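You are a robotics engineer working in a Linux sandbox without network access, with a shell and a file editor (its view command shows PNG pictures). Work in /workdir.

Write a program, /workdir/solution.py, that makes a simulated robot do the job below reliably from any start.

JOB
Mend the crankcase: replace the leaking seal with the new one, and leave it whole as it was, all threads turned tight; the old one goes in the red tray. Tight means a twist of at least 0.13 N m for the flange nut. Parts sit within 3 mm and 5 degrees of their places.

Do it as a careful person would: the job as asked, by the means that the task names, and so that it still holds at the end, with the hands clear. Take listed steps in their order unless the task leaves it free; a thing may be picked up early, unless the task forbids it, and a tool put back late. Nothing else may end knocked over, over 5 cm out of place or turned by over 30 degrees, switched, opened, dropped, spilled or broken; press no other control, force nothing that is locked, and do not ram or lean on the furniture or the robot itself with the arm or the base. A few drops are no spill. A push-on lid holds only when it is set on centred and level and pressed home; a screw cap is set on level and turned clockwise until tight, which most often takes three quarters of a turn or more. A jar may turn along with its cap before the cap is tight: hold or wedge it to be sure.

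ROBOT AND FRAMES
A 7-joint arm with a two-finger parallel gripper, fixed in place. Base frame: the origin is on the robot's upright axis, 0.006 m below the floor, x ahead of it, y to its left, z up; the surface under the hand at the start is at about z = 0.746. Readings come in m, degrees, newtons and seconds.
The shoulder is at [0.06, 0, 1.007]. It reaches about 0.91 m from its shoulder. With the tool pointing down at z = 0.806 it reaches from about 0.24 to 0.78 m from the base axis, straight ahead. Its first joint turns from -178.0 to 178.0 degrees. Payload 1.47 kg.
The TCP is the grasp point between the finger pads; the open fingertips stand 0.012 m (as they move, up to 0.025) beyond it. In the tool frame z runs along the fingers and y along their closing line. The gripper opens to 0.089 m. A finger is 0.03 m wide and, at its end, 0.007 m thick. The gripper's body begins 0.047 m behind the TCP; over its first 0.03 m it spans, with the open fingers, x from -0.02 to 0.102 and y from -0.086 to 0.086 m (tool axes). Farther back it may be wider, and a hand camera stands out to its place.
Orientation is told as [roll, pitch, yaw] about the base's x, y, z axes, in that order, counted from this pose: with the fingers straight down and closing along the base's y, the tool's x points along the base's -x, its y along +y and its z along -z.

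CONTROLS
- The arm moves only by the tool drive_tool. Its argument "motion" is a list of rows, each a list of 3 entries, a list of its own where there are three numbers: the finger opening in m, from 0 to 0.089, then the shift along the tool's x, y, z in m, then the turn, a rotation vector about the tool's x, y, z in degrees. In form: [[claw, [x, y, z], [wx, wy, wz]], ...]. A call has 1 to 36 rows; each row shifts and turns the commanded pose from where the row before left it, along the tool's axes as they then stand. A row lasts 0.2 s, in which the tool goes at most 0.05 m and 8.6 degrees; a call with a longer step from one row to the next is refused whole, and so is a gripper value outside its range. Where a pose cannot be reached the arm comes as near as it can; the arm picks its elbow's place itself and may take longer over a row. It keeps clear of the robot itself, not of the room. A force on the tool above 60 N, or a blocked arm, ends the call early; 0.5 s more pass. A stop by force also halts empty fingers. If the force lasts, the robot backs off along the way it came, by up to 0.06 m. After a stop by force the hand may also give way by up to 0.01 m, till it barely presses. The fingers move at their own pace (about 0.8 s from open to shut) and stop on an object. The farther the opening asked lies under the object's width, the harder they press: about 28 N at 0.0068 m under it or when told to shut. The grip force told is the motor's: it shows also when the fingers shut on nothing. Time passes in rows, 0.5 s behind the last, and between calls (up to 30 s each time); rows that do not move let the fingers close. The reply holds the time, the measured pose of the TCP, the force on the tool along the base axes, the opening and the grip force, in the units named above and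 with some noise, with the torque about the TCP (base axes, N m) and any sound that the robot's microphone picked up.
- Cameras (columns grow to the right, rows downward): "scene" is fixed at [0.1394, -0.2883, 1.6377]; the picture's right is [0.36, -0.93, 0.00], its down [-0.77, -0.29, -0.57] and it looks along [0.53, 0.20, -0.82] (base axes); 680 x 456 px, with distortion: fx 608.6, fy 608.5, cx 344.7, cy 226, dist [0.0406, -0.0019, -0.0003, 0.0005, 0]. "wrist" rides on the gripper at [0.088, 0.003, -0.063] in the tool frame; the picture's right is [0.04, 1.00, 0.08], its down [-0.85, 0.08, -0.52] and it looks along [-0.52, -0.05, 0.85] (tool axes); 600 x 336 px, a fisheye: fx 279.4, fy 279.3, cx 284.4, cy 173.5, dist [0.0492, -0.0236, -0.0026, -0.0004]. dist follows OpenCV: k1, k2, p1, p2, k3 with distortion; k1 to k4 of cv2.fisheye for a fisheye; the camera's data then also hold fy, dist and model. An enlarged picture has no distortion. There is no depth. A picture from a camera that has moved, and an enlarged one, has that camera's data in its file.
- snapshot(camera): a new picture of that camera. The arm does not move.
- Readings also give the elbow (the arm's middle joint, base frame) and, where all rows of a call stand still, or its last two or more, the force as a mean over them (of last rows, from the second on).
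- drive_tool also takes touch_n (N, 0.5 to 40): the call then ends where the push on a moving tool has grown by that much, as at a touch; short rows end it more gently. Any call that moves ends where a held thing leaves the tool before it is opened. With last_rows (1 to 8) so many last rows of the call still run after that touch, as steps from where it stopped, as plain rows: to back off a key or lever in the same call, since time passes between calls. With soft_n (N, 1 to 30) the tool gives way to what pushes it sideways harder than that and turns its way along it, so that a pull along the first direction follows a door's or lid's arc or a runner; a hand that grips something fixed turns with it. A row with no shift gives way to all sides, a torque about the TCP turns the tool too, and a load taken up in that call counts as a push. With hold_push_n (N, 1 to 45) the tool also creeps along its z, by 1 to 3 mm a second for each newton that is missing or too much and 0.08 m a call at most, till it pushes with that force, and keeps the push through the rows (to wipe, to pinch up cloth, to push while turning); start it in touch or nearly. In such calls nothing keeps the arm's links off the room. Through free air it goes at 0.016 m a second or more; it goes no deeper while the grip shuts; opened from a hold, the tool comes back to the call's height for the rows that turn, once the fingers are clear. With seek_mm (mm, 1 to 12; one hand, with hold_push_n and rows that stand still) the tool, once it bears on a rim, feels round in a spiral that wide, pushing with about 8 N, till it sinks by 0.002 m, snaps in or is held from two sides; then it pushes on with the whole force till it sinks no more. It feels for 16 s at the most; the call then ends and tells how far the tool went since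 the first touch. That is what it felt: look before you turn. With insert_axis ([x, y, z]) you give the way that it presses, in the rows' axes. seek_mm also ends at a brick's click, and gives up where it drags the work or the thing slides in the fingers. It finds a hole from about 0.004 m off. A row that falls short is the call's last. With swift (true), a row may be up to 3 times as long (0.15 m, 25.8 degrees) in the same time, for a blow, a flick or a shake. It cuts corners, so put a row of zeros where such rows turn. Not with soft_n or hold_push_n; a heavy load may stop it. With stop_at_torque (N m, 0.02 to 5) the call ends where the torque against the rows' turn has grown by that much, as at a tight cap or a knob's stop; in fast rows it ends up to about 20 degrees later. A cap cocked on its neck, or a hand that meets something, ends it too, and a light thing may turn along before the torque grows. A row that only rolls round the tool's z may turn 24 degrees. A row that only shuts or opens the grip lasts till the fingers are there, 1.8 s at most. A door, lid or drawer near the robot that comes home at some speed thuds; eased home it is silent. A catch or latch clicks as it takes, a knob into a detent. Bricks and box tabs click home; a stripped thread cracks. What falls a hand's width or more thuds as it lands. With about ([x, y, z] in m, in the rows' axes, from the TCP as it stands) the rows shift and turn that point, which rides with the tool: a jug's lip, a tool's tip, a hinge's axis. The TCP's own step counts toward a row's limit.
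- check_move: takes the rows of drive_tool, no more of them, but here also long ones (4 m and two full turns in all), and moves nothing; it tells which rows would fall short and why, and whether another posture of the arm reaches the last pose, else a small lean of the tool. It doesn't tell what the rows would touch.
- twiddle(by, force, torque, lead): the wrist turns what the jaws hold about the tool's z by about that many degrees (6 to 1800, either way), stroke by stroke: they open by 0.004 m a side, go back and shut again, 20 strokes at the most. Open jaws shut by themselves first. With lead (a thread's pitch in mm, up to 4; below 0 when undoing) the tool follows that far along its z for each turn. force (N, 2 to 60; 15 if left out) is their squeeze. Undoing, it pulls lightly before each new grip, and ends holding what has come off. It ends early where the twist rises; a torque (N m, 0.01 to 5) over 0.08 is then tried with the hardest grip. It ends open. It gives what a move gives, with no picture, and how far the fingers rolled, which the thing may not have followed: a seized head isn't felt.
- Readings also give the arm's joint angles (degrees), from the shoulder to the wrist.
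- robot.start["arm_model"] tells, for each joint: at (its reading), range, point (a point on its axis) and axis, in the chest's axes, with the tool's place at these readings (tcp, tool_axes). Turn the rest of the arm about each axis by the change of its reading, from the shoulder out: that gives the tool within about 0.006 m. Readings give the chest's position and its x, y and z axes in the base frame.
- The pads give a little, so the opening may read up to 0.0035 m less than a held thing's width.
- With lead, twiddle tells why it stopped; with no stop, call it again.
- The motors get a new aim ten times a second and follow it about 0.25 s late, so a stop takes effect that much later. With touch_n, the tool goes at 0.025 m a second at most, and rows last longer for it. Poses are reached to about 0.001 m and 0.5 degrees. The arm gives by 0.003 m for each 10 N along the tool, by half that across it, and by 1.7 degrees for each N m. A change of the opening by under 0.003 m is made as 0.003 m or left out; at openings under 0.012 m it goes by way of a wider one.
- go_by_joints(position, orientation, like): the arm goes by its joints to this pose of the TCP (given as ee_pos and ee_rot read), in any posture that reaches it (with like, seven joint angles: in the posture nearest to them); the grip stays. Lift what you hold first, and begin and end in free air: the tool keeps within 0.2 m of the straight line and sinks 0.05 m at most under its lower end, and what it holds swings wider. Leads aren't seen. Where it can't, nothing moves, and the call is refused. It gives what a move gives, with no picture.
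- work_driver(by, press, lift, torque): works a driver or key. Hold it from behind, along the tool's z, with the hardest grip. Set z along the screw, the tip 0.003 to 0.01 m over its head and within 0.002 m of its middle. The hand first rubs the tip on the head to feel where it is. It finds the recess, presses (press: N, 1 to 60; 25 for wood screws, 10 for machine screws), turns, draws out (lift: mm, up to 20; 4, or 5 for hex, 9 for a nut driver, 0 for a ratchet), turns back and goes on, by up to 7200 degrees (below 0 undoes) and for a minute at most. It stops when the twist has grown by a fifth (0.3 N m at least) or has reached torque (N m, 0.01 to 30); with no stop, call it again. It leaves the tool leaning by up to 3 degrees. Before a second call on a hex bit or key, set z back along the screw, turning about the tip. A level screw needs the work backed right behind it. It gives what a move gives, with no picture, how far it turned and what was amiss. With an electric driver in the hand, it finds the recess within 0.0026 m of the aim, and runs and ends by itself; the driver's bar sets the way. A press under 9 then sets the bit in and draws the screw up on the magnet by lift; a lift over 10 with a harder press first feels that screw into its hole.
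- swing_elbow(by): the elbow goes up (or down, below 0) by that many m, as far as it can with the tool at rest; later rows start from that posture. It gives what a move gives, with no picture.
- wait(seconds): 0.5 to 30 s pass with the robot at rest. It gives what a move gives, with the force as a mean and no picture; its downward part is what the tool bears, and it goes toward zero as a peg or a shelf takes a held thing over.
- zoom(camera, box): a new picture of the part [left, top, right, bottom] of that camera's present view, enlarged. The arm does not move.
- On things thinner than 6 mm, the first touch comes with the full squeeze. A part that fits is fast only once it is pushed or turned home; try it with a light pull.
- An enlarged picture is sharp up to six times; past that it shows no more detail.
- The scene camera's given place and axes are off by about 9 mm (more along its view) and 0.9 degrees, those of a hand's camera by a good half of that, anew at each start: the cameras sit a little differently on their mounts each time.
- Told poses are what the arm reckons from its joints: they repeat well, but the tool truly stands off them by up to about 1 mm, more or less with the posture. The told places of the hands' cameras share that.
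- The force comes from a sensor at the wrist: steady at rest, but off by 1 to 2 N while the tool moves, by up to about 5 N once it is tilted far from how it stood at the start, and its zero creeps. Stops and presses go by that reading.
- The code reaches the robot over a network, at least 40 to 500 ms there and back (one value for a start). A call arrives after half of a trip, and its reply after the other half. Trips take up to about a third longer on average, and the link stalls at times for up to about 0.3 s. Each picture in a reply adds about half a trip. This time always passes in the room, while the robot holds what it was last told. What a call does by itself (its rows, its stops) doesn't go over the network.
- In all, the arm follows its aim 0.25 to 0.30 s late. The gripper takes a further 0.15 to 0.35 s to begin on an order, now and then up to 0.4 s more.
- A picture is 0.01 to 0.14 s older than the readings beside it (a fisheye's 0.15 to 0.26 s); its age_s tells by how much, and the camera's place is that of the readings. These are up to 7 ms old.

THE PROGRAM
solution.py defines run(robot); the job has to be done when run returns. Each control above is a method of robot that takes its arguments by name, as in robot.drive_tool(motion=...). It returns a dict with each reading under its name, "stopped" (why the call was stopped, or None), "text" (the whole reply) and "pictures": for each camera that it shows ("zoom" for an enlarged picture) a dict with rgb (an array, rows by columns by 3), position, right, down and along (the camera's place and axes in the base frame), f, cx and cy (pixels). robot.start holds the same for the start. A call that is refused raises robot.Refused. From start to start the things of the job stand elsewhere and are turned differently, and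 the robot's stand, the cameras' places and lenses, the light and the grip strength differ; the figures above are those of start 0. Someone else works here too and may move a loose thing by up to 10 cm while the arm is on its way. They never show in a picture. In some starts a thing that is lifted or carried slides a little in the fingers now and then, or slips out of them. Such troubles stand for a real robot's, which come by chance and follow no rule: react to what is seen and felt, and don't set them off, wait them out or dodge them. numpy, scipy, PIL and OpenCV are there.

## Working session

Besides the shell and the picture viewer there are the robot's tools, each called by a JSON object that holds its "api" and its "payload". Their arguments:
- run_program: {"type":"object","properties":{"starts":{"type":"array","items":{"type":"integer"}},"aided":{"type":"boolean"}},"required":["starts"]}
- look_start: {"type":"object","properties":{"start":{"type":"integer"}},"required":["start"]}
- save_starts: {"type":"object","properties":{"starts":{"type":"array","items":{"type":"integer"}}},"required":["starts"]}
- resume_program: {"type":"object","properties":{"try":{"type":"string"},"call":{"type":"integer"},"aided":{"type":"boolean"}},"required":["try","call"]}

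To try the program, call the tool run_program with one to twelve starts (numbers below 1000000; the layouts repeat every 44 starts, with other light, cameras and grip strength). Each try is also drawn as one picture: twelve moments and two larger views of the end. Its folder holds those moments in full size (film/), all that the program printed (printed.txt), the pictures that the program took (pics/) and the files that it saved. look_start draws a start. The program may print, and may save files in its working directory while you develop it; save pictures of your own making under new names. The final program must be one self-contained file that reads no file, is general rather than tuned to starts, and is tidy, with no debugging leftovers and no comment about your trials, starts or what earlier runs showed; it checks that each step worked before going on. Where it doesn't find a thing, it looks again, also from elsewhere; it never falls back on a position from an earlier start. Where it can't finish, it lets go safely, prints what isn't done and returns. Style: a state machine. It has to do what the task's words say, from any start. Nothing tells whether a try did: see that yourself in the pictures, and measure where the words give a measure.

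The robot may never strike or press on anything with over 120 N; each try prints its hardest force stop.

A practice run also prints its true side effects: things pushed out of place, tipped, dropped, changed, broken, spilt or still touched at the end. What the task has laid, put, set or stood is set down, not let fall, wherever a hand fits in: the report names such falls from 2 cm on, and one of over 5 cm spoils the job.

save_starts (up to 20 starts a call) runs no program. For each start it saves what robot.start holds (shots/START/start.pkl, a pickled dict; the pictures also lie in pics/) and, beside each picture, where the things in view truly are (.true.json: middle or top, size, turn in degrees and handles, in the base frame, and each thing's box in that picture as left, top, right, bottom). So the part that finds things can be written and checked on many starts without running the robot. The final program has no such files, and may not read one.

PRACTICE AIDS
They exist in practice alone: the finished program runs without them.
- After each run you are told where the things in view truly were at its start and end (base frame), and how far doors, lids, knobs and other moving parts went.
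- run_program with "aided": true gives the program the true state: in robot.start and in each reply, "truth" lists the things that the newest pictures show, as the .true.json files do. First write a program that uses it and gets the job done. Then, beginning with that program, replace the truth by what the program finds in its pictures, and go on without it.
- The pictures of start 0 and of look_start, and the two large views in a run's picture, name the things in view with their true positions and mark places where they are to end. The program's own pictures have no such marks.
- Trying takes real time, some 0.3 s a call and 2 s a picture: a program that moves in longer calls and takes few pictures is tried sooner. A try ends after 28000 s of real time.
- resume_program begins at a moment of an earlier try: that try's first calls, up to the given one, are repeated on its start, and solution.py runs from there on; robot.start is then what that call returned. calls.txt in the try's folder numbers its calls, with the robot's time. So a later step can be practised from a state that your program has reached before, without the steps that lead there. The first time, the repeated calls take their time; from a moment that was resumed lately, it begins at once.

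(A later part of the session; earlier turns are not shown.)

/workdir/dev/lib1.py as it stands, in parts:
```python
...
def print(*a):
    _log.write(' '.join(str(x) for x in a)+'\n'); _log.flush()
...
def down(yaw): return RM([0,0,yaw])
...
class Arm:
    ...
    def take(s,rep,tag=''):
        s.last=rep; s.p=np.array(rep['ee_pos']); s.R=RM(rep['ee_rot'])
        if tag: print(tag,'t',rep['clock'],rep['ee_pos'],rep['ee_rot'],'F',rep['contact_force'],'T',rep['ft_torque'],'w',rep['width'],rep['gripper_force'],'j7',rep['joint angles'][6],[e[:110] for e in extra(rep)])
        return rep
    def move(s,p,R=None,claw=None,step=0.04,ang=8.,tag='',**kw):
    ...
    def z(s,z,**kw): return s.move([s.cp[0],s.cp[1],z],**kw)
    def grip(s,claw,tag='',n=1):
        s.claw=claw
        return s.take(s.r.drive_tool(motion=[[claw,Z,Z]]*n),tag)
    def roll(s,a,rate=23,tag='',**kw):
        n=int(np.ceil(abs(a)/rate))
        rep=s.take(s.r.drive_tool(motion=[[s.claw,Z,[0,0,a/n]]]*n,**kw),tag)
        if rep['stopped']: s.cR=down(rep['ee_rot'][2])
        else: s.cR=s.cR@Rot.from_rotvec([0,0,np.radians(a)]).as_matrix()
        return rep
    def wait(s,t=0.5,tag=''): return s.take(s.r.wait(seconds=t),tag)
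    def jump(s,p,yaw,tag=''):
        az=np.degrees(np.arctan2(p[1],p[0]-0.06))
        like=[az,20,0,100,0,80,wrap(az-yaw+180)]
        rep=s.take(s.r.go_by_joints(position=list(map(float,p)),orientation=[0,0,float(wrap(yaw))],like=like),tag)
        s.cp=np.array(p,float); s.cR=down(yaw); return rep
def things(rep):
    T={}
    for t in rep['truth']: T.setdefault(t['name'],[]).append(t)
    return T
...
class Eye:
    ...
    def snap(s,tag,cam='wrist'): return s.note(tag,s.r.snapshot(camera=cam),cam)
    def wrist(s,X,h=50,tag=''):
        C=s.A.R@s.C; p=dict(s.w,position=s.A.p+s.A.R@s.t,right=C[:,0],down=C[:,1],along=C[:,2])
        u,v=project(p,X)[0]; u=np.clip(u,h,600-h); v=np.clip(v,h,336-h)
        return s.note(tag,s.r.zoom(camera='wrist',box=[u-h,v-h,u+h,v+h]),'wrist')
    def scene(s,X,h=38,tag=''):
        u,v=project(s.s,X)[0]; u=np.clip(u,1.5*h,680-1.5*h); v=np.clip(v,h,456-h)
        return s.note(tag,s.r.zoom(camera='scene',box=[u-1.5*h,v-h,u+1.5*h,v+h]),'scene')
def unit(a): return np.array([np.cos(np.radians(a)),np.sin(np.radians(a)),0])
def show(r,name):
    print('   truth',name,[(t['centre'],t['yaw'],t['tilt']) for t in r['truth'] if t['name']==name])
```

```bash
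cd /workdir; grep -v truth runs/011_start8/log.txt | head -11 | cut -c1-190; echo; tail -n 12 runs/011_start1/log.txt | cut -c1-220; python3 dev/data.py 4 0.62 'pump$|shield' runs/011_start1
```

```text
scale 1.039198852268791 table 0.747 top 0.931
first t 14.8 [0.6663, 0.0871, 0.8704] [0.1, -0.2, -138.9] F [0.8, -3.0, 0.2] T [0.03, 0.0, -0.02] w 0.0127 21.9 j7 -30.5 []
undo t 27.1 [0.6657, 0.0864, 0.8714] [0.1, -0.2, -139.4] F [-2.7, -1.7, 0.9] T [-0.24, 0.11, -0.01] w 0.0127 20.6 j7 -29.8 []
undo t 39.3 [0.6661, 0.0868, 0.8721] [0.2, -0.1, -138.9] F [1.5, -2.5, -0.2] T [-0.06, 0.06, -0.02] w 0.0133 21.3 j7 -30.0 []
undo t 51.9 [0.6652, 0.086, 0.8729] [0.1, -0.2, -139.0] F [-3.2, -2.2, 1.3] T [-0.19, 0.1, 0.01] w 0.0127 20.4 j7 -29.8 []
undo t 64.7 [0.6657, 0.0865, 0.8733] [-0.1, -0.1, -139.3] F [-2.5, -3.0, 0.9] T [0.06, 0.08, 0.02] w 0.0127 20.7 j7 -29.6 []
undo t 77.6 [0.6653, 0.086, 0.8746] [-0.1, -0.2, -139.2] F [-3.4, -2.9, 1.3] T [-0.11, 0.03, -0.02] w 0.0127 21.3 j7 -29.6 []
undo t 90.6 [0.6657, 0.0865, 0.8753] [0.0, 0.1, -138.8] F [0.9, -2.9, 0.1] T [0.04, 0.03, -0.01] w 0.0127 20.4 j7 -29.9 []
undo t 103.6 [0.6652, 0.0861, 0.8763] [0.1, -0.2, -139.1] F [-3.1, -2.3, 1.1] T [0.04, 0.02, -0.02] w 0.0127 21.0 j7 -29.6 []
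undo t 116.4 [0.6658, 0.0866, 0.877] [0.0, -0.3, -138.9] F [-1.5, -2.1, 1.0] T [-0.04, 0.05, -0.01] w 0.0133 21.3 j7 -29.7 []
pull t 118.0 [0.6658, 0.0867, 0.877] [0.1, -0.3, -138.9] F [-2.7, -3.2, 0.2] T [0.03, -0.04, -0.01] w 0.0127 20.7 j7 -29.7 ['stopped in row 4: the force on the tool changed by as much as was

   truth steel spacer [([0.34, -0.136, 0.738], -101.0, 0), ([0.332, -0.185, 0.738], 139.0, 0), ([0.509, -0.246, 0.851], -100.0, 0)]
set t 455.4 [0.3212, -0.2345, 0.7605] [-0.1, 0.1, 168.9] F [0.5, 0.1, 0.8] T [0.01, 0.1, 0.0] w 0.0184 16.1 j7 -31.5 ['stopped in row 13: the force on the tool changed by as much as was asked; the commanded pose now lies
   truth steel spacer [([0.34, -0.136, 0.738], -101.0, 0), ([0.332, -0.185, 0.738], 139.0, 0), ([0.322, -0.235, 0.738], 20.0, 0)]
to pump t 470.7 [0.5534, -0.1776, 0.9076] [0.2, 0.1, 78.9] F [0.5, 0.0, 0.3] T [0.01, 0.07, 0.0] w 0.0884 0.0 j7 79.1 []
grip pump t 472.3 [0.5537, -0.1778, 0.909] [0.0, 0.1, 78.9] F [-0.3, 0.3, 5.3] T [0.06, 0.64, -0.08] w 0.0625 27.9 j7 79.1 ['mean force: [0.16, -0.01, 1.5]']
w t 473.4 [0.5537, -0.1776, 0.909] [0.0, 0.1, 78.9] F [-0.3, 0.4, 1.7] T [0.05, -0.56, 0.06] w 0.0625 27.7 j7 79.1 ['mean force: [0.27, 0.22, 2.88]']
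lift t 478.3 [0.5531, -0.1775, 0.9684] [0.3, 0.1, 78.9] F [0.6, 0.0, -6.1] T [0.01, 0.15, 0.0] w 0.0625 27.7 j7 79.7 []
w t 479.4 [0.553, -0.1774, 0.9682] [0.3, 0.1, 78.9] F [0.4, 0.1, -6.3] T [0.0, 0.13, 0.0] w 0.0625 28.2 j7 79.7 ['mean force: [0.53, -0.01, -6.25]']
   truth three-legged pump [([0.586, -0.184, 0.916], -101.0, 0)]
set t 486.6 [0.4245, -0.4887, 0.8373] [0.0, 0.0, 79.2] F [0.4, 0.1, -4.5] T [0.03, 0.06, 0.03] w 0.0625 27.6 j7 46.1 ['stopped in row 11: the force on the tool changed by as much as was asked; the commanded pose now lies
   truth three-legged pump [([0.458, -0.495, 0.786], -101.0, 0)]
[{'name': 'splash shield', 'centre': [0.566, -0.18, 0.812], 'size': [0.054, 0.054, 0.024], 'yaw': -101.0, 'tilt': 0, 'foot_top_z': [0.801, 0.824]}, {'name': 'three-legged pump', 'centre': [0.458, -0.495, 0.786], 'size': 
```

View /workdir/view/m.png

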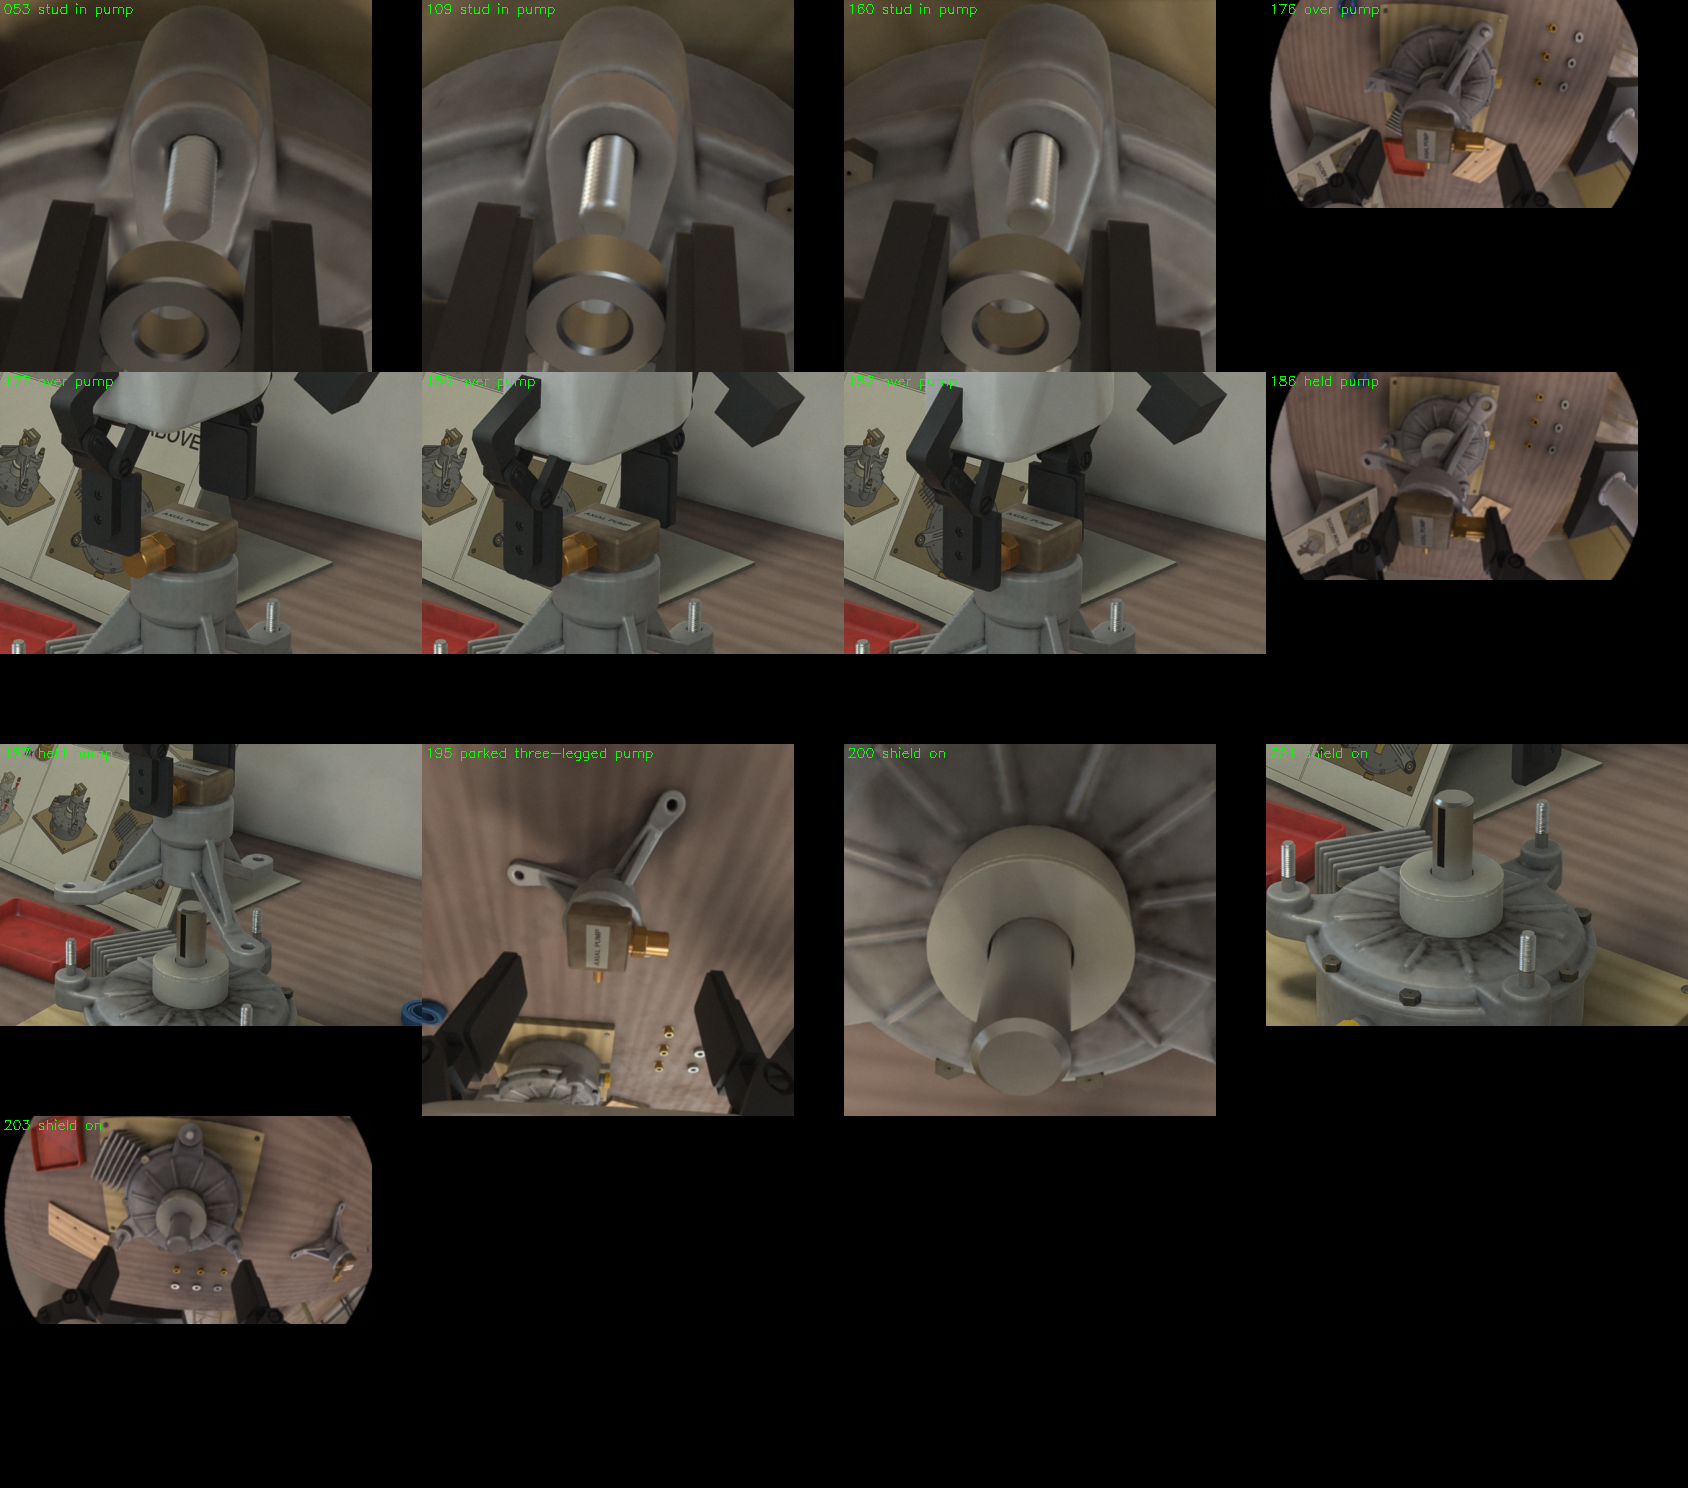

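```bash
cd /workdir
cat dev/lib1.py > solution.py; cat >> solution.py <<'E'
def run(robot):
    A=Arm(robot) if 'ee_pos' in robot.start else None
    if A is None:
        robot.start=robot.wait(seconds=0.5); A=Arm(robot)
    E=Eye(robot,A)
    c=np.array([0.5657,-0.180,0.812]); zt=0.735; top=0.908; a0=-11; yaw=169; s=0.982
    up=np.array([0,0,1.]); H=top+0.03
    def P(x,y): return c+unit(a0)*x+unit(a0+90)*y
    def park(q,zrel,name,y=yaw,w=0.03,H=H,h=50):
        A.z(H); A.jump([q[0],q[1],H],y); A.z(zt+zrel+0.008); A.z(zt+zrel-0.006,step=0.001,touch_n=3,tag='set'); A.grip(w); A.z(zt+zrel+0.035); A.wait(); show(E.wrist([q[0],q[1],zt+zrel-0.02],h,'parked '+name),name); A.z(H)
    A.jump([c[0],c[1],H],yaw); A.grip(0.07)
    A.z(c[2]+0.021-0.003,step=0.005,touch_n=4,tag='to shield'); A.grip(0.046,'grip shield')
    A.z(H,step=0.005,touch_n=30,tag='lift'); A.wait(tag='w'); E.wrist(A.p-0.012*up,90,'held shield'); E.scene(c+0.05*up,55,'held shield')
    park(P(-0.2,0.08),0.029,'splash shield',w=0.07,h=80)
    A.jump([c[0],c[1],H],yaw); A.z(c[2]+0.08); A.wait(); r=E.wrist(c,60,'old on'); E.scene(c,38,'old on')
    T=things(r); print([ (k,v) for k,v in T.items() if 'seal' in k])
    o=[v for k,v in T.items() if 'seal' in k and 'new' not in k][0][0]; name=o['name']
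    A.grip(0.052)
    A.z(o['foot_top_z'][1]+0.0215-0.012,step=0.003,touch_n=4,tag='to old'); E.scene(c,38,'at old')
    A.z(max(A.cp[2]+0.0025,o['foot_top_z'][1]+0.023-0.008)); A.grip(0.03,'grip old'); E.wrist(c,70,'grip old'); z0=A.cp[2]
    for k in range(12): A.z(A.cp[2]+0.0015,tag='pull')
    A.z(H,step=0.005,touch_n=30,tag='lift'); A.wait(tag='w'); show(E.wrist(A.p-0.02*up,70,'held old'),name); E.wrist(c,50,'seat'); E.scene(c,38,'seat')
    park([0.681,0.024],0.004+0.023+0.008,name,y=yaw-90,w=0.05)
    q=np.array([0.714,-0.316,0.741])
    A.jump([q[0],q[1],H],yaw); A.z(zt+0.06); A.wait(); r=E.wrist(q,60,'new'); show(r,'new seal'); q=things(r)['new seal'][0]['centre']
    A.move([q[0],q[1],zt+0.06]); A.z(zt+z0-o['foot_top_z'][0],step=0.005,touch_n=4,tag='to new'); A.grip(0.03,'grip new')
    A.z(H); A.jump([c[0],c[1],H],yaw); A.wait(); show(E.wrist(A.p-0.02*up,70,'held new'),'new seal')
    A.z(z0,step=0.003,touch_n=4,tag='down')
    E.scene(c+0.02*up,38,'down')
    for k in range(16):
        r=A.z(A.cp[2]-0.001,tag='push')
        if r['contact_force'][2]>40: break
    show(E.wrist(c,70,'pushed'),'new seal')
    A.grip(0.052); A.z(H-0.03); A.wait(); show(E.wrist(c,60,'new on'),'new seal'); E.scene(c,38,'new on')
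E
```

```text
(no output)
```

{"api": "resume_program", "payload": {"try": "runs/011_start1", "call": 166, "aided": true}}

```text
start 1: the program crashed; ended at 565 s after 57 calls; force stops 0; side effects: none; picture: runs/012_start1/film.png
truly, at the start (base frame, m): splash shield middle [0.566, -0.18, 0.812], turned -101.0 degrees; three-legged pump middle [0.587, -0.184, 0.857], turned -101.0 degrees; steel spacer middle [0.651, -0.196, 0.82], turned -101.0 degrees; steel spacer middle [0.537, -0.098, 0.82], turned -101.0 degrees; steel spacer middle [0.509, -0.246, 0.82], turned -101.0 degrees; new seal middle [0.714, -0.316, 0.741], turned -168.0 degrees; flange nut middle [0.651, -0.196, 0.829], turned -101.0 degrees; flange nut middle [0.537, -0.098, 0.829], turned -101.0 degrees; flange nut middle [0.509, -0.246, 0.829], turned -101.0 degrees; red tray top [0.681, 0.024, 0.739], turned -97.0 degrees; peg board middle [0.499, 0.055, 0.742], turned -124.0 degrees
truly, at the end (base frame, m): splash shield middle [0.384, -0.063, 0.746], turned -101.0 degrees; three-legged pump middle [0.458, -0.495, 0.786], turned -101.0 degrees; steel spacer middle [0.34, -0.136, 0.738], turned -101.0 degrees; steel spacer middle [0.332, -0.185, 0.738], turned 139.0 degrees; new seal middle [0.714, -0.316, 0.741], turned -168.0 degrees; flange nut middle [0.399, -0.148, 0.74], turned 19.0 degrees; flange nut middle [0.39, -0.197, 0.74], turned -102.0 degrees; leaking seal middle [0.682, 0.025, 0.745], turned 169.0 degrees; red tray top [0.681, 0.024, 0.739], turned -97.0 degrees; red tray middle [0.681, 0.024, 0.745], turned -97.0 degrees; leaflet middle [0.907, 0.108, 0.875], turned -108.0 degrees; peg board middle [0.499, 0.055, 0.742], turned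 -124.0 degrees
Traceback (most recent call last):
  File "solution.py", line 109, in run
    A.jump([q[0],q[1],H],yaw); A.z(zt+0.06); A.wait(); r=E.wrist(q,60,'new'); show(r,'new seal'); q=things(r)['new seal'][0]['centre']
    ~~~~~~^^^^^^^^^^^^^^^^^^^
  File "solution.py", line 48, in jump
    rep=s.take(s.r.go_by_joints(position=list(map(float,p)),orientation=[0,0,float(wrap(yaw))],like=like),tag)
               ~~~~~~~~~~~~~~~~^^^^^^^^^^^^^^^^^^^^^^^^^^^^^^^^^^^^^^^^^^^^^^^^^^^^^^^^^^^^^^^^^^^^^^^^^^
Refused: it found no way there; nothing moved
```

```bash
cd /workdir; d=$(ls -dt runs/*|head -1); echo $d; sed -E 's/ T \[[^]]*\]//; s/j7 [-0-9.]+//; s/: the force on.*//' $d/log.txt | cut -c1-400; python3 dev/data.py 5 0.5 'old|new|sea|shield|down|push' $d
```

```text
runs/012_start1
to shield t 502.8 [0.5662, -0.1798, 0.8297] [0.2, -0.1, 168.8] F [0.3, 0.0, 0.5] w 0.07 0.1  []
grip shield t 504.6 [0.5661, -0.18, 0.8306] [0.2, -0.1, 168.8] F [0.4, -0.1, 0.5] w 0.054 22.2  ['mean force: [0.41, -0.02, 0.74]']
lift t 509.6 [0.5662, -0.1797, 0.9383] [0.2, -0.1, 168.8] F [0.4, -0.1, -0.1] w 0.054 22.1  []
w t 510.7 [0.5663, -0.1798, 0.9382] [0.2, -0.1, 168.8] F [0.4, 0.1, 0.0] w 0.054 21.7  ['mean force: [0.4, 0.06, -0.02]']
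set t 517.8 [0.3849, -0.063, 0.7653] [0.2, 0.0, 168.9] F [0.4, 0.1, 0.9] w 0.054 21.7  ['stopped in row 11
   truth splash shield [([0.384, -0.063, 0.746], -101.0, 0)]
[('new seal', [{'name': 'new seal', 'centre': [0.714, -0.316, 0.741], 'size': [0.039, 0.039, 0.013], 'yaw': -168.0, 'tilt': 0, 'foot_top_z': [0.735, 0.748]}]), ('leaking seal', [{'name': 'leaking seal', 'centre': [0.566, -0.18, 0.814], 'size': [0.039, 0.039, 0.013], 'yaw': -101.0, 'tilt': 0, 'foot_top_z': [0.807, 0.821]}])]
to old t 532.8 [0.5657, -0.1803, 0.8313] [0.0, 0.0, 168.8] F [0.2, 0.2, 0.4] w 0.052 0.0  []
grip old t 535.7 [0.5656, -0.1801, 0.8364] [0.0, 0.0, 168.8] F [0.3, 0.2, 0.2] w 0.0383 24.9  ['mean force: [0.35, 0.15, 0.25]']
pull t 536.6 [0.5656, -0.1801, 0.8364] [0.0, 0.0, 168.8] F [2.1, -0.4, -4.4] w 0.0383 24.7  []
pull t 537.6 [0.5656, -0.1801, 0.8364] [0.0, 0.0, 168.8] F [2.3, -0.4, -7.6] w 0.0383 24.9  []
pull t 538.4 [0.566, -0.1802, 0.8418] [0.1, 0.0, 168.9] F [-1.8, 0.9, 0.2] w 0.0383 24.9  ['heard: pop']
pull t 539.2 [0.5661, -0.1802, 0.8428] [0.0, 0.0, 168.8] F [-0.4, 0.2, -0.3] w 0.0383 25.0  []
pull t 540.0 [0.5662, -0.1802, 0.8437] [0.0, 0.0, 168.8] F [-0.1, 0.4, 0.0] w 0.0383 24.5  []
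pull t 540.9 [0.5662, -0.1803, 0.8463] [0.0, 0.0, 168.8] F [0.4, -0.1, 0.0] w 0.0383 24.2  []
pull t 541.7 [0.5661, -0.1803, 0.8468] [0.0, 0.0, 168.8] F [0.3, 0.1, 0.0] w 0.0383 25.0  []
pull t 542.5 [0.5661, -0.1803, 0.8491] [0.1, 0.0, 168.8] F [0.1, 0.1, 0.2] w 0.0383 24.9  []
pull t 543.3 [0.5664, -0.1804, 0.8499] [0.0, 0.0, 168.8] F [0.1, 0.4, 0.0] w 0.0383 24.6  []
pull t 544.2 [0.5661, -0.1803, 0.8518] [0.0, 0.0, 168.8] F [-0.1, 0.3, 0.0] w 0.0383 25.3  []
pull t 545.0 [0.5663, -0.1803, 0.8533] [0.0, 0.0, 168.9] F [0.1, 0.2, 0.0] w 0.0383 25.0  []
pull t 545.8 [0.5663, -0.1803, 0.8541] [0.0, 0.0, 168.8] F [0.0, 0.2, 0.0] w 0.0383 24.8  []
lift t 549.8 [0.566, -0.1801, 0.9378] [0.0, 0.0, 168.9] F [0.2, 0.1, -0.2] w 0.0383 25.0  []
w t 550.9 [0.566, -0.1801, 0.9378] [0.0, 0.0, 168.9] F [0.4, 0.0, -0.1] w 0.0383 24.6  ['mean force: [0.3, 0.14, -0.12]']
   truth leaking seal [([0.566, -0.18, 0.915], -101.0, 0)]
set t 560.3 [0.6818, 0.024, 0.7675] [0.1, 0.0, 79.0] F [0.4, 0.1, 0.6] w 0.0383 24.5  ['stopped in row 15
   truth leaking seal [([0.682, 0.025, 0.745], 169.0, 0)]
```

View /workdir/view/m.png

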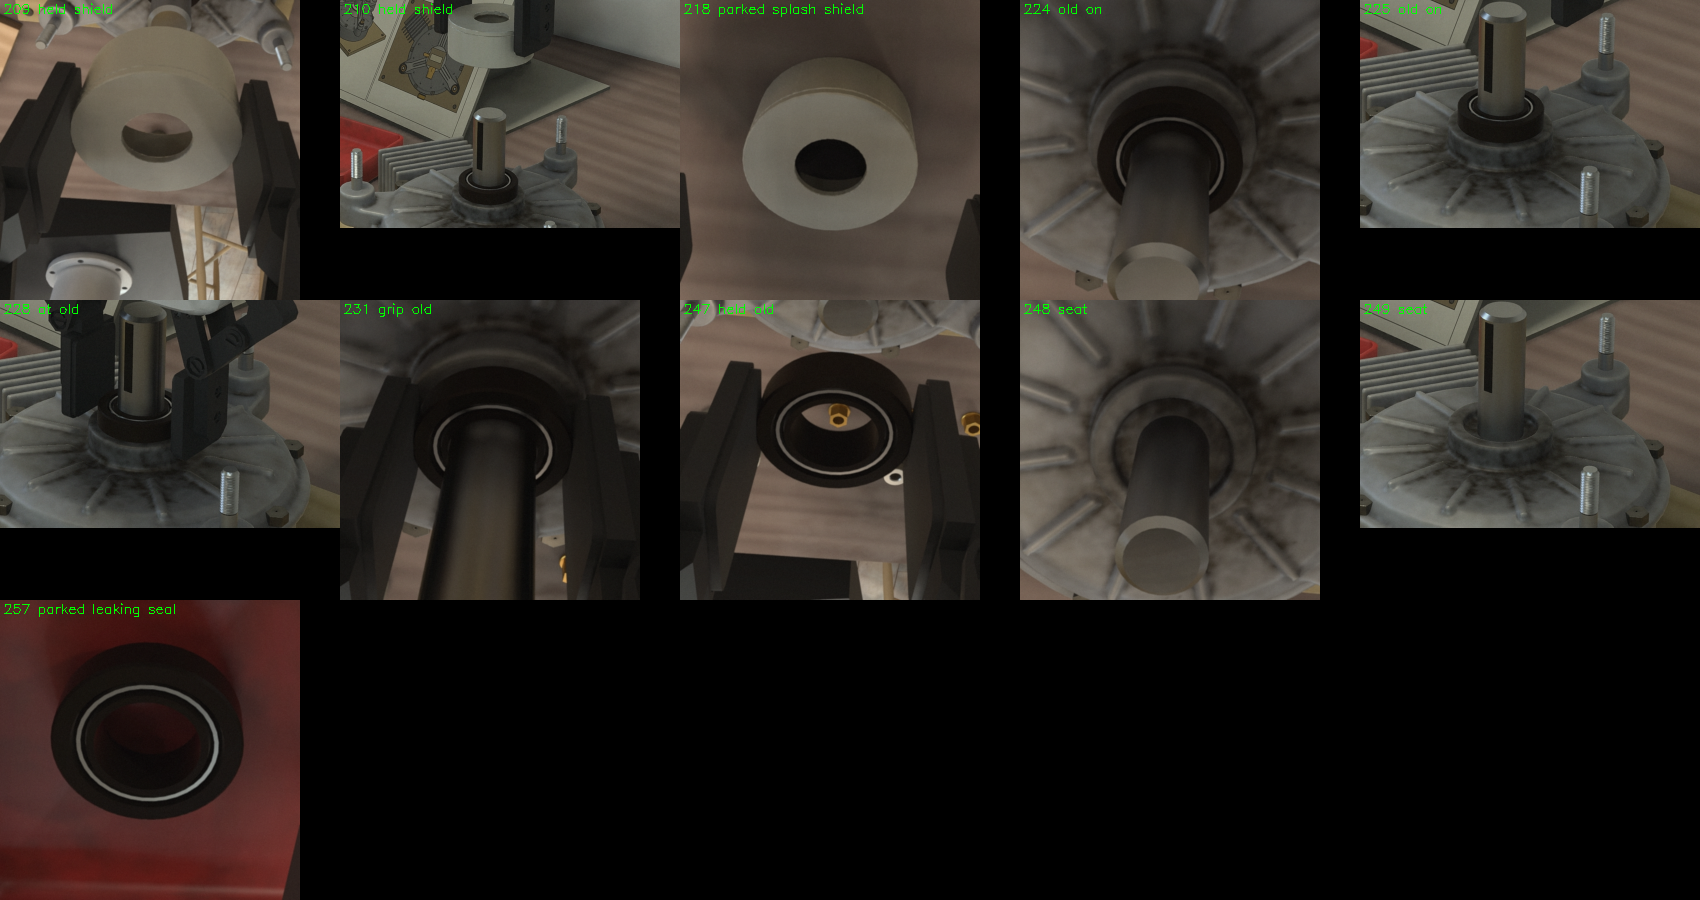

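```bash
cd /workdir
tail -n 3 runs/012_start1/calls.txt; cat dev/lib1.py > solution.py; cat >> solution.py <<'E'
def run(robot):
    A=Arm(robot) if 'ee_pos' in robot.start else None
    if A is None:
        robot.start=robot.wait(seconds=0.5); A=Arm(robot)
    E=Eye(robot,A)
    c=np.array([0.5657,-0.180,0.812]); zt=0.735; top=0.908; a0=-11; yaw=169; s=0.982
    N=[np.array(x) for x in ([0.651, -0.196, 0.829],[0.537, -0.098, 0.829],[0.509, -0.246, 0.829])]
    up=np.array([0,0,1.]); H=top+0.03; z0=0.8364
    def P(x,y): return c+unit(a0)*x+unit(a0+90)*y
    def at(q,z): return np.array([q[0],q[1],z])
    q=np.array([0.714,-0.316,0.741]); az=-26
    L=Rot.from_rotvec(unit(az-90)*np.radians(20)).as_matrix()
    A.jump(at(P(0,-0.2),H),az+180); A.grip(0.055)
    A.move(at(q,zt+0.13)-0.03*unit(az),L@down(az+180),tag='lean'); A.wait(); r=E.wrist(q,60,'new'); print([t for t in r['truth'] if t['name'] in ('leaflet','red tray','engine flywheel')])
    g=at(q,zt+0.008)-A.cR[:,2]*0.022
    A.move(g+0.03*up); A.move(g,step=0.003,touch_n=3,tag='to new'); A.grip(0.03,'grip new'); A.z(zt+0.07); show(E.wrist(A.p-0.02*up,70,'held new'),'new seal')
    q2=P(0.03,-0.2); A.move(A.cp+at(q2,0)-at(q,0)); A.z(g[2]-0.004,step=0.003,touch_n=3,tag='set'); A.grip(0.055); A.z(zt+0.08)
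    A.jump(at(q2,zt+0.08),yaw); A.wait(); r=E.wrist(at(q2,zt+0.01),60,'new'); show(r,'new seal'); q=things(r)['new seal'][0]['centre']
    A.move([q[0],q[1],zt+0.06]); A.z(zt+z0-0.8075,step=0.005,touch_n=4,tag='to new'); A.grip(0.03,'grip new')
    A.z(H); A.jump([c[0],c[1],H],yaw); A.wait(); show(E.wrist(A.p-0.02*up,70,'held new'),'new seal')
    A.z(z0+0.006,step=0.003,touch_n=4,tag='down')
    for k in range(20):
        r=A.z(A.cp[2]-0.001,tag='push')
        if r['contact_force'][2]>30: break
    show(E.wrist(c,70,'pushed'),'new seal')
    A.grip(0.052); A.z(H-0.03); A.wait(); show(E.wrist(c,60,'new on'),'new seal'); E.scene(c,38,'new on'); A.z(H)
    def fetch(q,name,zrel,wo,wc,y=yaw,H=H,off=np.zeros(3)):
        A.jump(at(q,H),y); A.grip(wo); A.z(zt+zrel+0.035); A.wait(); r=E.wrist(at(q,zt+0.01),60,'parked '+name)
        q=min((np.array(t['centre']) for t in things(r)[name]),key=lambda t:np.linalg.norm((t+off-q)[:2]))+off
        A.move(at(q,A.cp[2])); A.z(zt+zrel,step=0.005,touch_n=4); A.grip(wc,'grip '+name); A.z(H)
    fetch(P(-0.2,0.08),'splash shield',0.030,0.07,0.046)
    A.jump(at(c,H),yaw); A.z(0.826,step=0.003,touch_n=3,tag='shield down'); A.grip(0.07); A.z(H); show(E.wrist(c,60,'shield on'),'splash shield')
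    fetch(P(-0.08,-0.33),'three-legged pump',0.1055,0.089,0.05,yaw-90,top+0.07,unit(a0)*(-0.0345))
    A.jump(at(P(-0.013,0),top+0.07),yaw-90); A.wait(); show(E.snap('held pump'),'three-legged pump')
    A.z(0.905,step=0.002,touch_n=4,tag='pump down'); show(E.scene(c,55,'pump down'),'three-legged pump')
    if A.p[2]>0.914: return
    A.grip(0.089); A.z(H+0.03); H+=0.02
    for i,n in enumerate(N[:1]):
        y=yaw+(0,120,-120)[i]
        fetch(P(-0.23,-0.05*i),'steel spacer',0.0262,0.03,0.012,H=H)
        A.jump(at(n,H),y); A.z(0.87); A.z(0.838,step=0.002,touch_n=3,tag='spacer down'); A.grip(0.03); A.z(H)
        fetch(P(-0.17,-0.05*i),'flange nut',0.0276,0.025,0.005,H=H)
        A.jump(at(n,H),y+30); A.z(0.87); A.z(0.85,step=0.001,touch_n=2,tag='nut down'); show(E.wrist(n,50,'nut down'),'flange nut')
        A.z(A.cp[2]-0.001,tag='press')
        st=[[0.005,Z,Z]]+[[0.005,Z,[0,0,20]]]*3+[[0.021,Z,Z],[0.021,[0,0,0.0002],Z]]+[[0.021,Z,[0,0,-20]]]*3
        for k in range(7):
            r=A.take(robot.drive_tool(motion=st*4,stop_at_torque=0.08),'screw'); show(E.wrist(n,50,'screw'),'flange nut')
            if r['stopped']: return
E
```

```text
220 563.5 s wait
221 563.6 s zoom
222 565.1 s drive_tool
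```

{"api": "resume_program", "payload": {"try": "runs/012_start1", "call": 222, "aided": true}}

```text
start 1: the program ran to its end; ended at 814 s after 127 calls; force stops 0; side effects: the hand isn't clear of sc spacer0; picture: runs/013_start1/film.png
truly, at the start (base frame, m): splash shield middle [0.566, -0.18, 0.812], turned -101.0 degrees; three-legged pump middle [0.587, -0.184, 0.857], turned -101.0 degrees; steel spacer middle [0.651, -0.196, 0.82], turned -101.0 degrees; steel spacer middle [0.537, -0.098, 0.82], turned -101.0 degrees; steel spacer middle [0.509, -0.246, 0.82], turned -101.0 degrees; new seal middle [0.714, -0.316, 0.741], turned -168.0 degrees; flange nut middle [0.651, -0.196, 0.829], turned -101.0 degrees; flange nut middle [0.537, -0.098, 0.829], turned -101.0 degrees; flange nut middle [0.509, -0.246, 0.829], turned -101.0 degrees; red tray top [0.681, 0.024, 0.739], turned -97.0 degrees; peg board middle [0.499, 0.055, 0.742], turned -124.0 degrees
truly, at the end (base frame, m): splash shield middle [0.566, -0.18, 0.813], turned -101.0 degrees; three-legged pump middle [0.587, -0.185, 0.857], turned -101.0 degrees; steel spacer middle [0.651, -0.196, 0.82], turned -101.0 degrees; flange nut middle [0.651, -0.196, 0.83], turned 170.0 degrees; flange nut middle [0.382, -0.246, 0.74], turned 140.0 degrees; leaking seal middle [0.682, 0.025, 0.745], turned 169.0 degrees; red tray top [0.681, 0.024, 0.739], turned -97.0 degrees; red tray middle [0.681, 0.024, 0.745], turned -97.0 degrees; peg board middle [0.499, 0.055, 0.742], turned -124.0 degrees; engine flywheel middle [0.774, -0.484, 0.755], turned -138.0 degrees; leaflet middle [0.907, 0.108, 0.875], turned -108.0 degrees
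```

```bash
cd /workdir; d=$(ls -dt runs/*|head -1); echo $d; sed -E 's/ T \[[^]]*\]//; s/j7 [-0-9.]+//; s/: the force on.*//' $d/log.txt | cut -c1-700
```

```text
runs/013_start1
lean t 572.0 [0.6869, -0.3039, 0.8654] [-0.1, 20.2, 153.9] F [0.7, -0.2, 0.0] w 0.0547 0.1  []
[{'name': 'red tray', 'top': [0.681, 0.024, 0.739], 'size': [0.111, 0.082], 'yaw': -97.0}, {'name': 'engine flywheel', 'centre': [0.774, -0.484, 0.755], 'size': [0.159, 0.159, 0.041], 'yaw': -138.0, 'tilt': 0, 'foot_top_z': [0.735, 0.776]}, {'name': 'red tray', 'centre': [0.681, 0.024, 0.745], 'size': [0.117, 0.087, 0.021], 'yaw': -97.0, 'tilt': 0, 'foot_top_z': [0.735, 0.756]}]
to new t 577.9 [0.7075, -0.313, 0.7633] [-0.1, 20.2, 153.9] F [0.6, -0.1, 0.0] w 0.0547 0.1  []
grip new t 579.3 [0.7074, -0.3132, 0.7645] [-0.1, 20.2, 153.9] F [0.2, -0.3, 1.3] w 0.034 10.2  ['mean force: [0.34, -0.21, 0.48]']
   truth new seal [([0.714, -0.315, 0.782], -167.0, 0)]
set t 586.7 [0.5513, -0.3782, 0.7645] [-0.1, 20.2, 153.9] F [0.1, 0.2, 0.3] w 0.034 10.2  ['stopped in row 16
   truth new seal [([0.558, -0.381, 0.741], -167.0, 0)]
to new t 595.6 [0.558, -0.3808, 0.764] [0.1, -0.1, 168.8] F [0.3, -0.1, 0.3] w 0.0553 0.1  []
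grip new t 597.7 [0.5579, -0.3811, 0.7648] [0.2, -0.1, 168.8] F [-0.3, 0.5, 2.7] w 0.034 9.9  ['mean force: [-0.09, 0.23, 1.37]']
   truth new seal [([0.565, -0.179, 0.915], -167.0, 0)]
down t 606.1 [0.5654, -0.18, 0.8948] [0.2, -0.2, 169.1] F [0.2, 0.1, 0.3] w 0.038 20.9  ['stopped in row 17
push t 606.9 [0.5657, -0.1801, 0.8938] [0.1, -0.2, 169.1] F [0.2, 0.0, 0.2] w 0.0383 19.9  []
push t 607.8 [0.5657, -0.1802, 0.8924] [0.1, -0.2, 169.1] F [0.3, 0.2, 0.2] w 0.0383 19.9  []
push t 608.6 [0.5655, -0.1801, 0.8914] [0.1, -0.2, 169.1] F [0.3, 0.0, 0.1] w 0.0383 20.1  []
push t 609.4 [0.5658, -0.1801, 0.8903] [0.1, -0.2, 169.1] F [0.3, 0.1, 0.2] w 0.0383 19.8  []
push t 610.2 [0.5659, -0.1799, 0.8893] [0.1, -0.2, 169.1] F [0.2, 0.0, 0.1] w 0.0383 20.2  []
push t 611.0 [0.5658, -0.18, 0.8885] [0.1, -0.2, 169.1] F [0.2, 0.1, -0.1] w 0.0383 19.7  []
push t 611.9 [0.5657, -0.18, 0.8875] [0.1, -0.2, 169.1] F [0.4, 0.0, 0.0] w 0.0383 20.0  []
push t 612.7 [0.5657, -0.1801, 0.8875] [0.1, -0.2, 169.1] F [0.5, -0.1, 0.2] w 0.0383 19.6  []
push t 613.5 [0.5656, -0.18, 0.8859] [0.1, -0.2, 169.1] F [0.5, 0.2, 0.2] w 0.0383 20.7  []
push t 614.3 [0.5657, -0.1802, 0.885] [0.1, -0.2, 169.1] F [0.4, -0.1, 0.1] w 0.0383 20.0  []
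push t 615.2 [0.5655, -0.1799, 0.8839] [0.1, -0.2, 169.1] F [0.4, 0.0, 0.1] w 0.0383 19.8  []
push t 616.0 [0.5657, -0.18, 0.8826] [0.1, -0.2, 169.1] F [0.3, 0.0, 0.0] w 0.0383 20.2  []
push t 616.8 [0.5657, -0.1799, 0.8817] [0.1, -0.2, 169.1] F [0.3, 0.0, -0.1] w 0.0383 20.2  []
push t 617.6 [0.5657, -0.1801, 0.8806] [0.1, -0.2, 169.1] F [0.3, -0.2, -0.2] w 0.0383 20.6  []
push t 618.5 [0.5657, -0.1803, 0.8796] [0.1, -0.2, 169.1] F [0.1, 0.0, 0.2] w 0.0383 20.1  []
push t 619.3 [0.5655, -0.1803, 0.8784] [0.1, -0.2, 169.1] F [0.2, 0.3, 0.0] w 0.0383 19.9  []
push t 620.1 [0.5656, -0.1799, 0.8772] [0.1, -0.2, 169.1] F [0.3, 0.1, 0.2] w 0.0383 20.1  []
push t 620.9 [0.5655, -0.1802, 0.8765] [0.1, -0.2, 169.1] F [0.2, 0.2, 0.2] w 0.0383 20.0  []
push t 621.8 [0.5655, -0.18, 0.8752] [0.1, -0.2, 169.1] F [0.1, 0.0, 0.0] w 0.0383 20.3  []
push t 622.6 [0.5654, -0.1801, 0.8752] [0.1, -0.2, 169.1] F [0.2, 0.1, -0.1] w 0.0383 19.8  []
   truth new seal [([0.565, -0.18, 0.852], -167.0, 0)]
   truth new seal [([0.565, -0.18, 0.815], -167.0, 0)]
grip splash shield t 636.8 [0.3837, -0.0629, 0.7647] [0.1, 0.2, 169.2] F [0.3, 0.3, 0.7] w 0.054 21.4  ['mean force: [0.14, 0.12, 0.53]']
shield down t 648.0 [0.5656, -0.1798, 0.8334] [0.1, 0.2, 169.2] F [0.2, 0.1, 0.1] w 0.054 21.0  []
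shield down t 649.1 [0.5654, -0.1799, 0.8306] [0.1, 0.2, 169.2] F [0.0, 0.3, 0.4] w 0.054 21.2  ['stopped in row 2
   truth splash shield [([0.566, -0.18, 0.813], -101.0, 0)]
grip three-legged pump t 662.0 [0.4241, -0.4884, 0.8404] [-0.2, 0.0, 79.1] F [1.0, -0.1, 0.5] w 0.0625 27.7  ['mean force: [0.26, 0.2, 0.6]']
   truth three-legged pump [([0.586, -0.184, 0.923], -101.0, 0)]
pump down t 674.8 [0.5528, -0.1776, 0.9122] [-0.1, -0.1, 79.1] F [0.1, 0.9, -4.6] w 0.0625 27.6  ['stopped in row 36
   truth three-legged pump [([0.587, -0.185, 0.857], -101.0, 0)]
grip steel spacer t 690.8 [0.3395, -0.1359, 0.7606] [-0.2, 0.0, 169.1] F [0.4, 0.2, 0.3] w 0.0187 15.9  ['mean force: [0.13, 0.33, 0.3]']
spacer down t 700.1 [0.6509, -0.1961, 0.8422] [0.1, 0.0, 169.1] F [0.1, 0.4, 0.8] w 0.0187 16.2  ['stopped in row 17
grip flange nut t 713.1 [0.3991, -0.1478, 0.7625] [0.2, 0.0, 169.1] F [0.3, 0.2, 0.5] w 0.0124 21.1  ['mean force: [0.29, 0.3, 0.51]']
nut down t 721.1 [0.651, -0.1963, 0.8585] [0.2, -0.1, -160.9] F [0.3, 0.5, 0.4] w 0.0124 20.7  ['stopped in row 13
   truth flange nut [([0.651, -0.196, 0.836], 49.0, 0), ([0.39, -0.197, 0.74], -102.0, 0), ([0.382, -0.246, 0.74], 140.0, 0)]
press t 722.1 [0.651, -0.1963, 0.8584] [0.2, -0.1, -160.9] F [-0.5, 0.7, 2.4] w 0.0124 20.9  []
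screw t 734.3 [0.6505, -0.1966, 0.8571] [0.1, 0.0, -161.0] F [0.2, 0.3, 0.3] w 0.0209 0.0  []
   truth flange nut [([0.651, -0.196, 0.835], 169.0, 0), ([0.39, -0.197, 0.74], -102.0, 0), ([0.382, -0.246, 0.74], 140.0, 0)]
screw t 747.3 [0.6509, -0.1957, 0.8564] [0.2, 0.0, -161.0] F [0.5, 0.5, 0.3] w 0.0209 0.1  []
   truth flange nut [([0.651, -0.196, 0.835], -71.0, 0), ([0.39, -0.197, 0.74], -102.0, 0), ([0.382, -0.246, 0.74], 140.0, 0)]
screw t 760.2 [0.6511, -0.197, 0.8553] [-0.1, -0.1, -160.8] F [0.3, 0.5, 0.4] w 0.0209 0.0  []
   truth flange nut [([0.651, -0.196, 0.834], 50.0, 0), ([0.39, -0.197, 0.74], -102.0, 0), ([0.382, -0.246, 0.74], 140.0, 0)]
screw t 774.2 [0.6504, -0.1962, 0.8541] [0.2, -0.1, -161.1] F [0.4, 0.7, 0.6] w 0.0209 0.1  []
   truth flange nut [([0.651, -0.196, 0.833], 169.0, 0), ([0.39, -0.197, 0.74], -102.0, 0), ([0.382, -0.246, 0.74], 140.0, 0)]
screw t 786.9 [0.651, -0.1954, 0.8538] [0.2, -0.2, -160.9] F [0.1, 0.5, 0.5] w 0.0209 0.0  []
   truth flange nut [([0.651, -0.196, 0.832], -70.0, 0), ([0.39, -0.197, 0.74], -102.0, 0), ([0.382, -0.246, 0.74], 140.0, 0)]
screw t 801.1 [0.6505, -0.1958, 0.8527] [0.0, 0.2, -161.0] F [0.1, 0.5, 0.6] w 0.0209 0.0  []
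   truth flange nut [([0.651, -0.196, 0.831], 49.0, 0), ([0.39, -0.197, 0.74], -102.0, 0), ([0.382, -0.246, 0.74], 140.0, 0)]
screw t 813.8 [0.6513, -0.1959, 0.8522] [0.2, 0.1, -160.9] F [0.4, 0.4, 0.8] w 0.0209 0.0  []
   truth flange nut [([0.651, -0.196, 0.83], 170.0, 0), ([0.39, -0.197, 0.74], -102.0, 0), ([0.382, -0.246, 0.74], 140.0, 0)]
```

```bash
cd /workdir && tail -n 1 runs/013_start1/calls.txt; awk '$2>595 && $2<599' runs/013_start1/calls.txt; cat dev/lib1.py > solution.py; cat >> solution.py <<'E'
def run(robot):
    if 'ee_pos' not in robot.start: robot.start=robot.wait(seconds=0.5)
    A=Arm(robot); E=Eye(robot,A)
    c=np.array([0.5657,-0.180,0.812]); zt=0.735; top=0.908; a0=-11; yaw=169; up=np.array([0,0,1.]); H=top+0.03; z0=0.8364
    n=np.array([0.651, -0.196, 0.829])
    if A.p[2]>0.8:
        for k in range(8):
            A.grip(0.003); a=0
            for j in range(15):
                r=A.roll(4,tag='tight %d'%k if k>=1 else ''); a+=4
                if j==1 and abs(r['ft_torque'][2])<0.05 and k<1: A.roll(52); a=60; break
            A.wait(tag='hold'); show(E.wrist(n,50,'screw'),'flange nut')
            A.grip(0.021); A.z(A.cp[2]-0.0001); A.roll(-a)
            if abs(r['ft_torque'][2])>0.1 and k>4: break
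    else:
        for w in (0.045,0.042,0.039,0.036): A.grip(w,'grip %.3f'%w)
        A.z(H); A.jump([c[0],c[1],H],yaw); A.wait(tag='w'); show(E.wrist(A.p-0.02*up,70,'held new'),'new seal')
        A.z(z0-0.003,step=0.003,touch_n=3,tag='down')
        A.grip(0.03,'hard')
        for k in range(12):
            r=A.z(A.cp[2]-0.001,tag='push')
            if r['contact_force'][2]>30: break
        show(E.wrist(c,70,'pushed'),'new seal')
        A.z(A.p[2]+0.001,tag='tug')
        A.grip(0.052); A.z(H-0.03); A.wait(); show(E.wrist(c,60,'new on'),'new seal'); E.scene(c,38,'new on'); A.z(H)
E
```

```text
349 813.9 s zoom
243 595.6 s drive_tool
244 597.7 s drive_tool
```

{"api": "resume_program", "payload": {"try": "runs/013_start1", "call": 348, "aided": true}}

```text
start 1: the program ran to its end; ended at 952 s after 158 calls; force stops 0; side effects: the hand isn't clear of sc spacer0; picture: runs/014_start1/film.png
truly, at the start (base frame, m): splash shield middle [0.566, -0.18, 0.812], turned -101.0 degrees; three-legged pump middle [0.587, -0.184, 0.857], turned -101.0 degrees; steel spacer middle [0.651, -0.196, 0.82], turned -101.0 degrees; steel spacer middle [0.537, -0.098, 0.82], turned -101.0 degrees; steel spacer middle [0.509, -0.246, 0.82], turned -101.0 degrees; new seal middle [0.714, -0.316, 0.741], turned -168.0 degrees; flange nut middle [0.651, -0.196, 0.829], turned -101.0 degrees; flange nut middle [0.537, -0.098, 0.829], turned -101.0 degrees; flange nut middle [0.509, -0.246, 0.829], turned -101.0 degrees; red tray top [0.681, 0.024, 0.739], turned -97.0 degrees; peg board middle [0.499, 0.055, 0.742], turned -124.0 degrees
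truly, at the end (base frame, m): splash shield middle [0.566, -0.18, 0.813], turned -101.0 degrees; three-legged pump middle [0.587, -0.185, 0.857], turned -101.0 degrees; steel spacer middle [0.651, -0.196, 0.82], turned -103.0 degrees; flange nut middle [0.651, -0.196, 0.829], turned -30.0 degrees; flange nut middle [0.382, -0.246, 0.74], turned 140.0 degrees; leaking seal middle [0.682, 0.025, 0.745], turned 169.0 degrees; red tray top [0.681, 0.024, 0.739], turned -97.0 degrees; red tray middle [0.681, 0.024, 0.745], turned -97.0 degrees; peg board middle [0.499, 0.055, 0.742], turned -124.0 degrees; engine flywheel middle [0.774, -0.484, 0.755], turned -138.0 degrees; leaflet middle [0.907, 0.108, 0.875], turned -108.0 degrees
```

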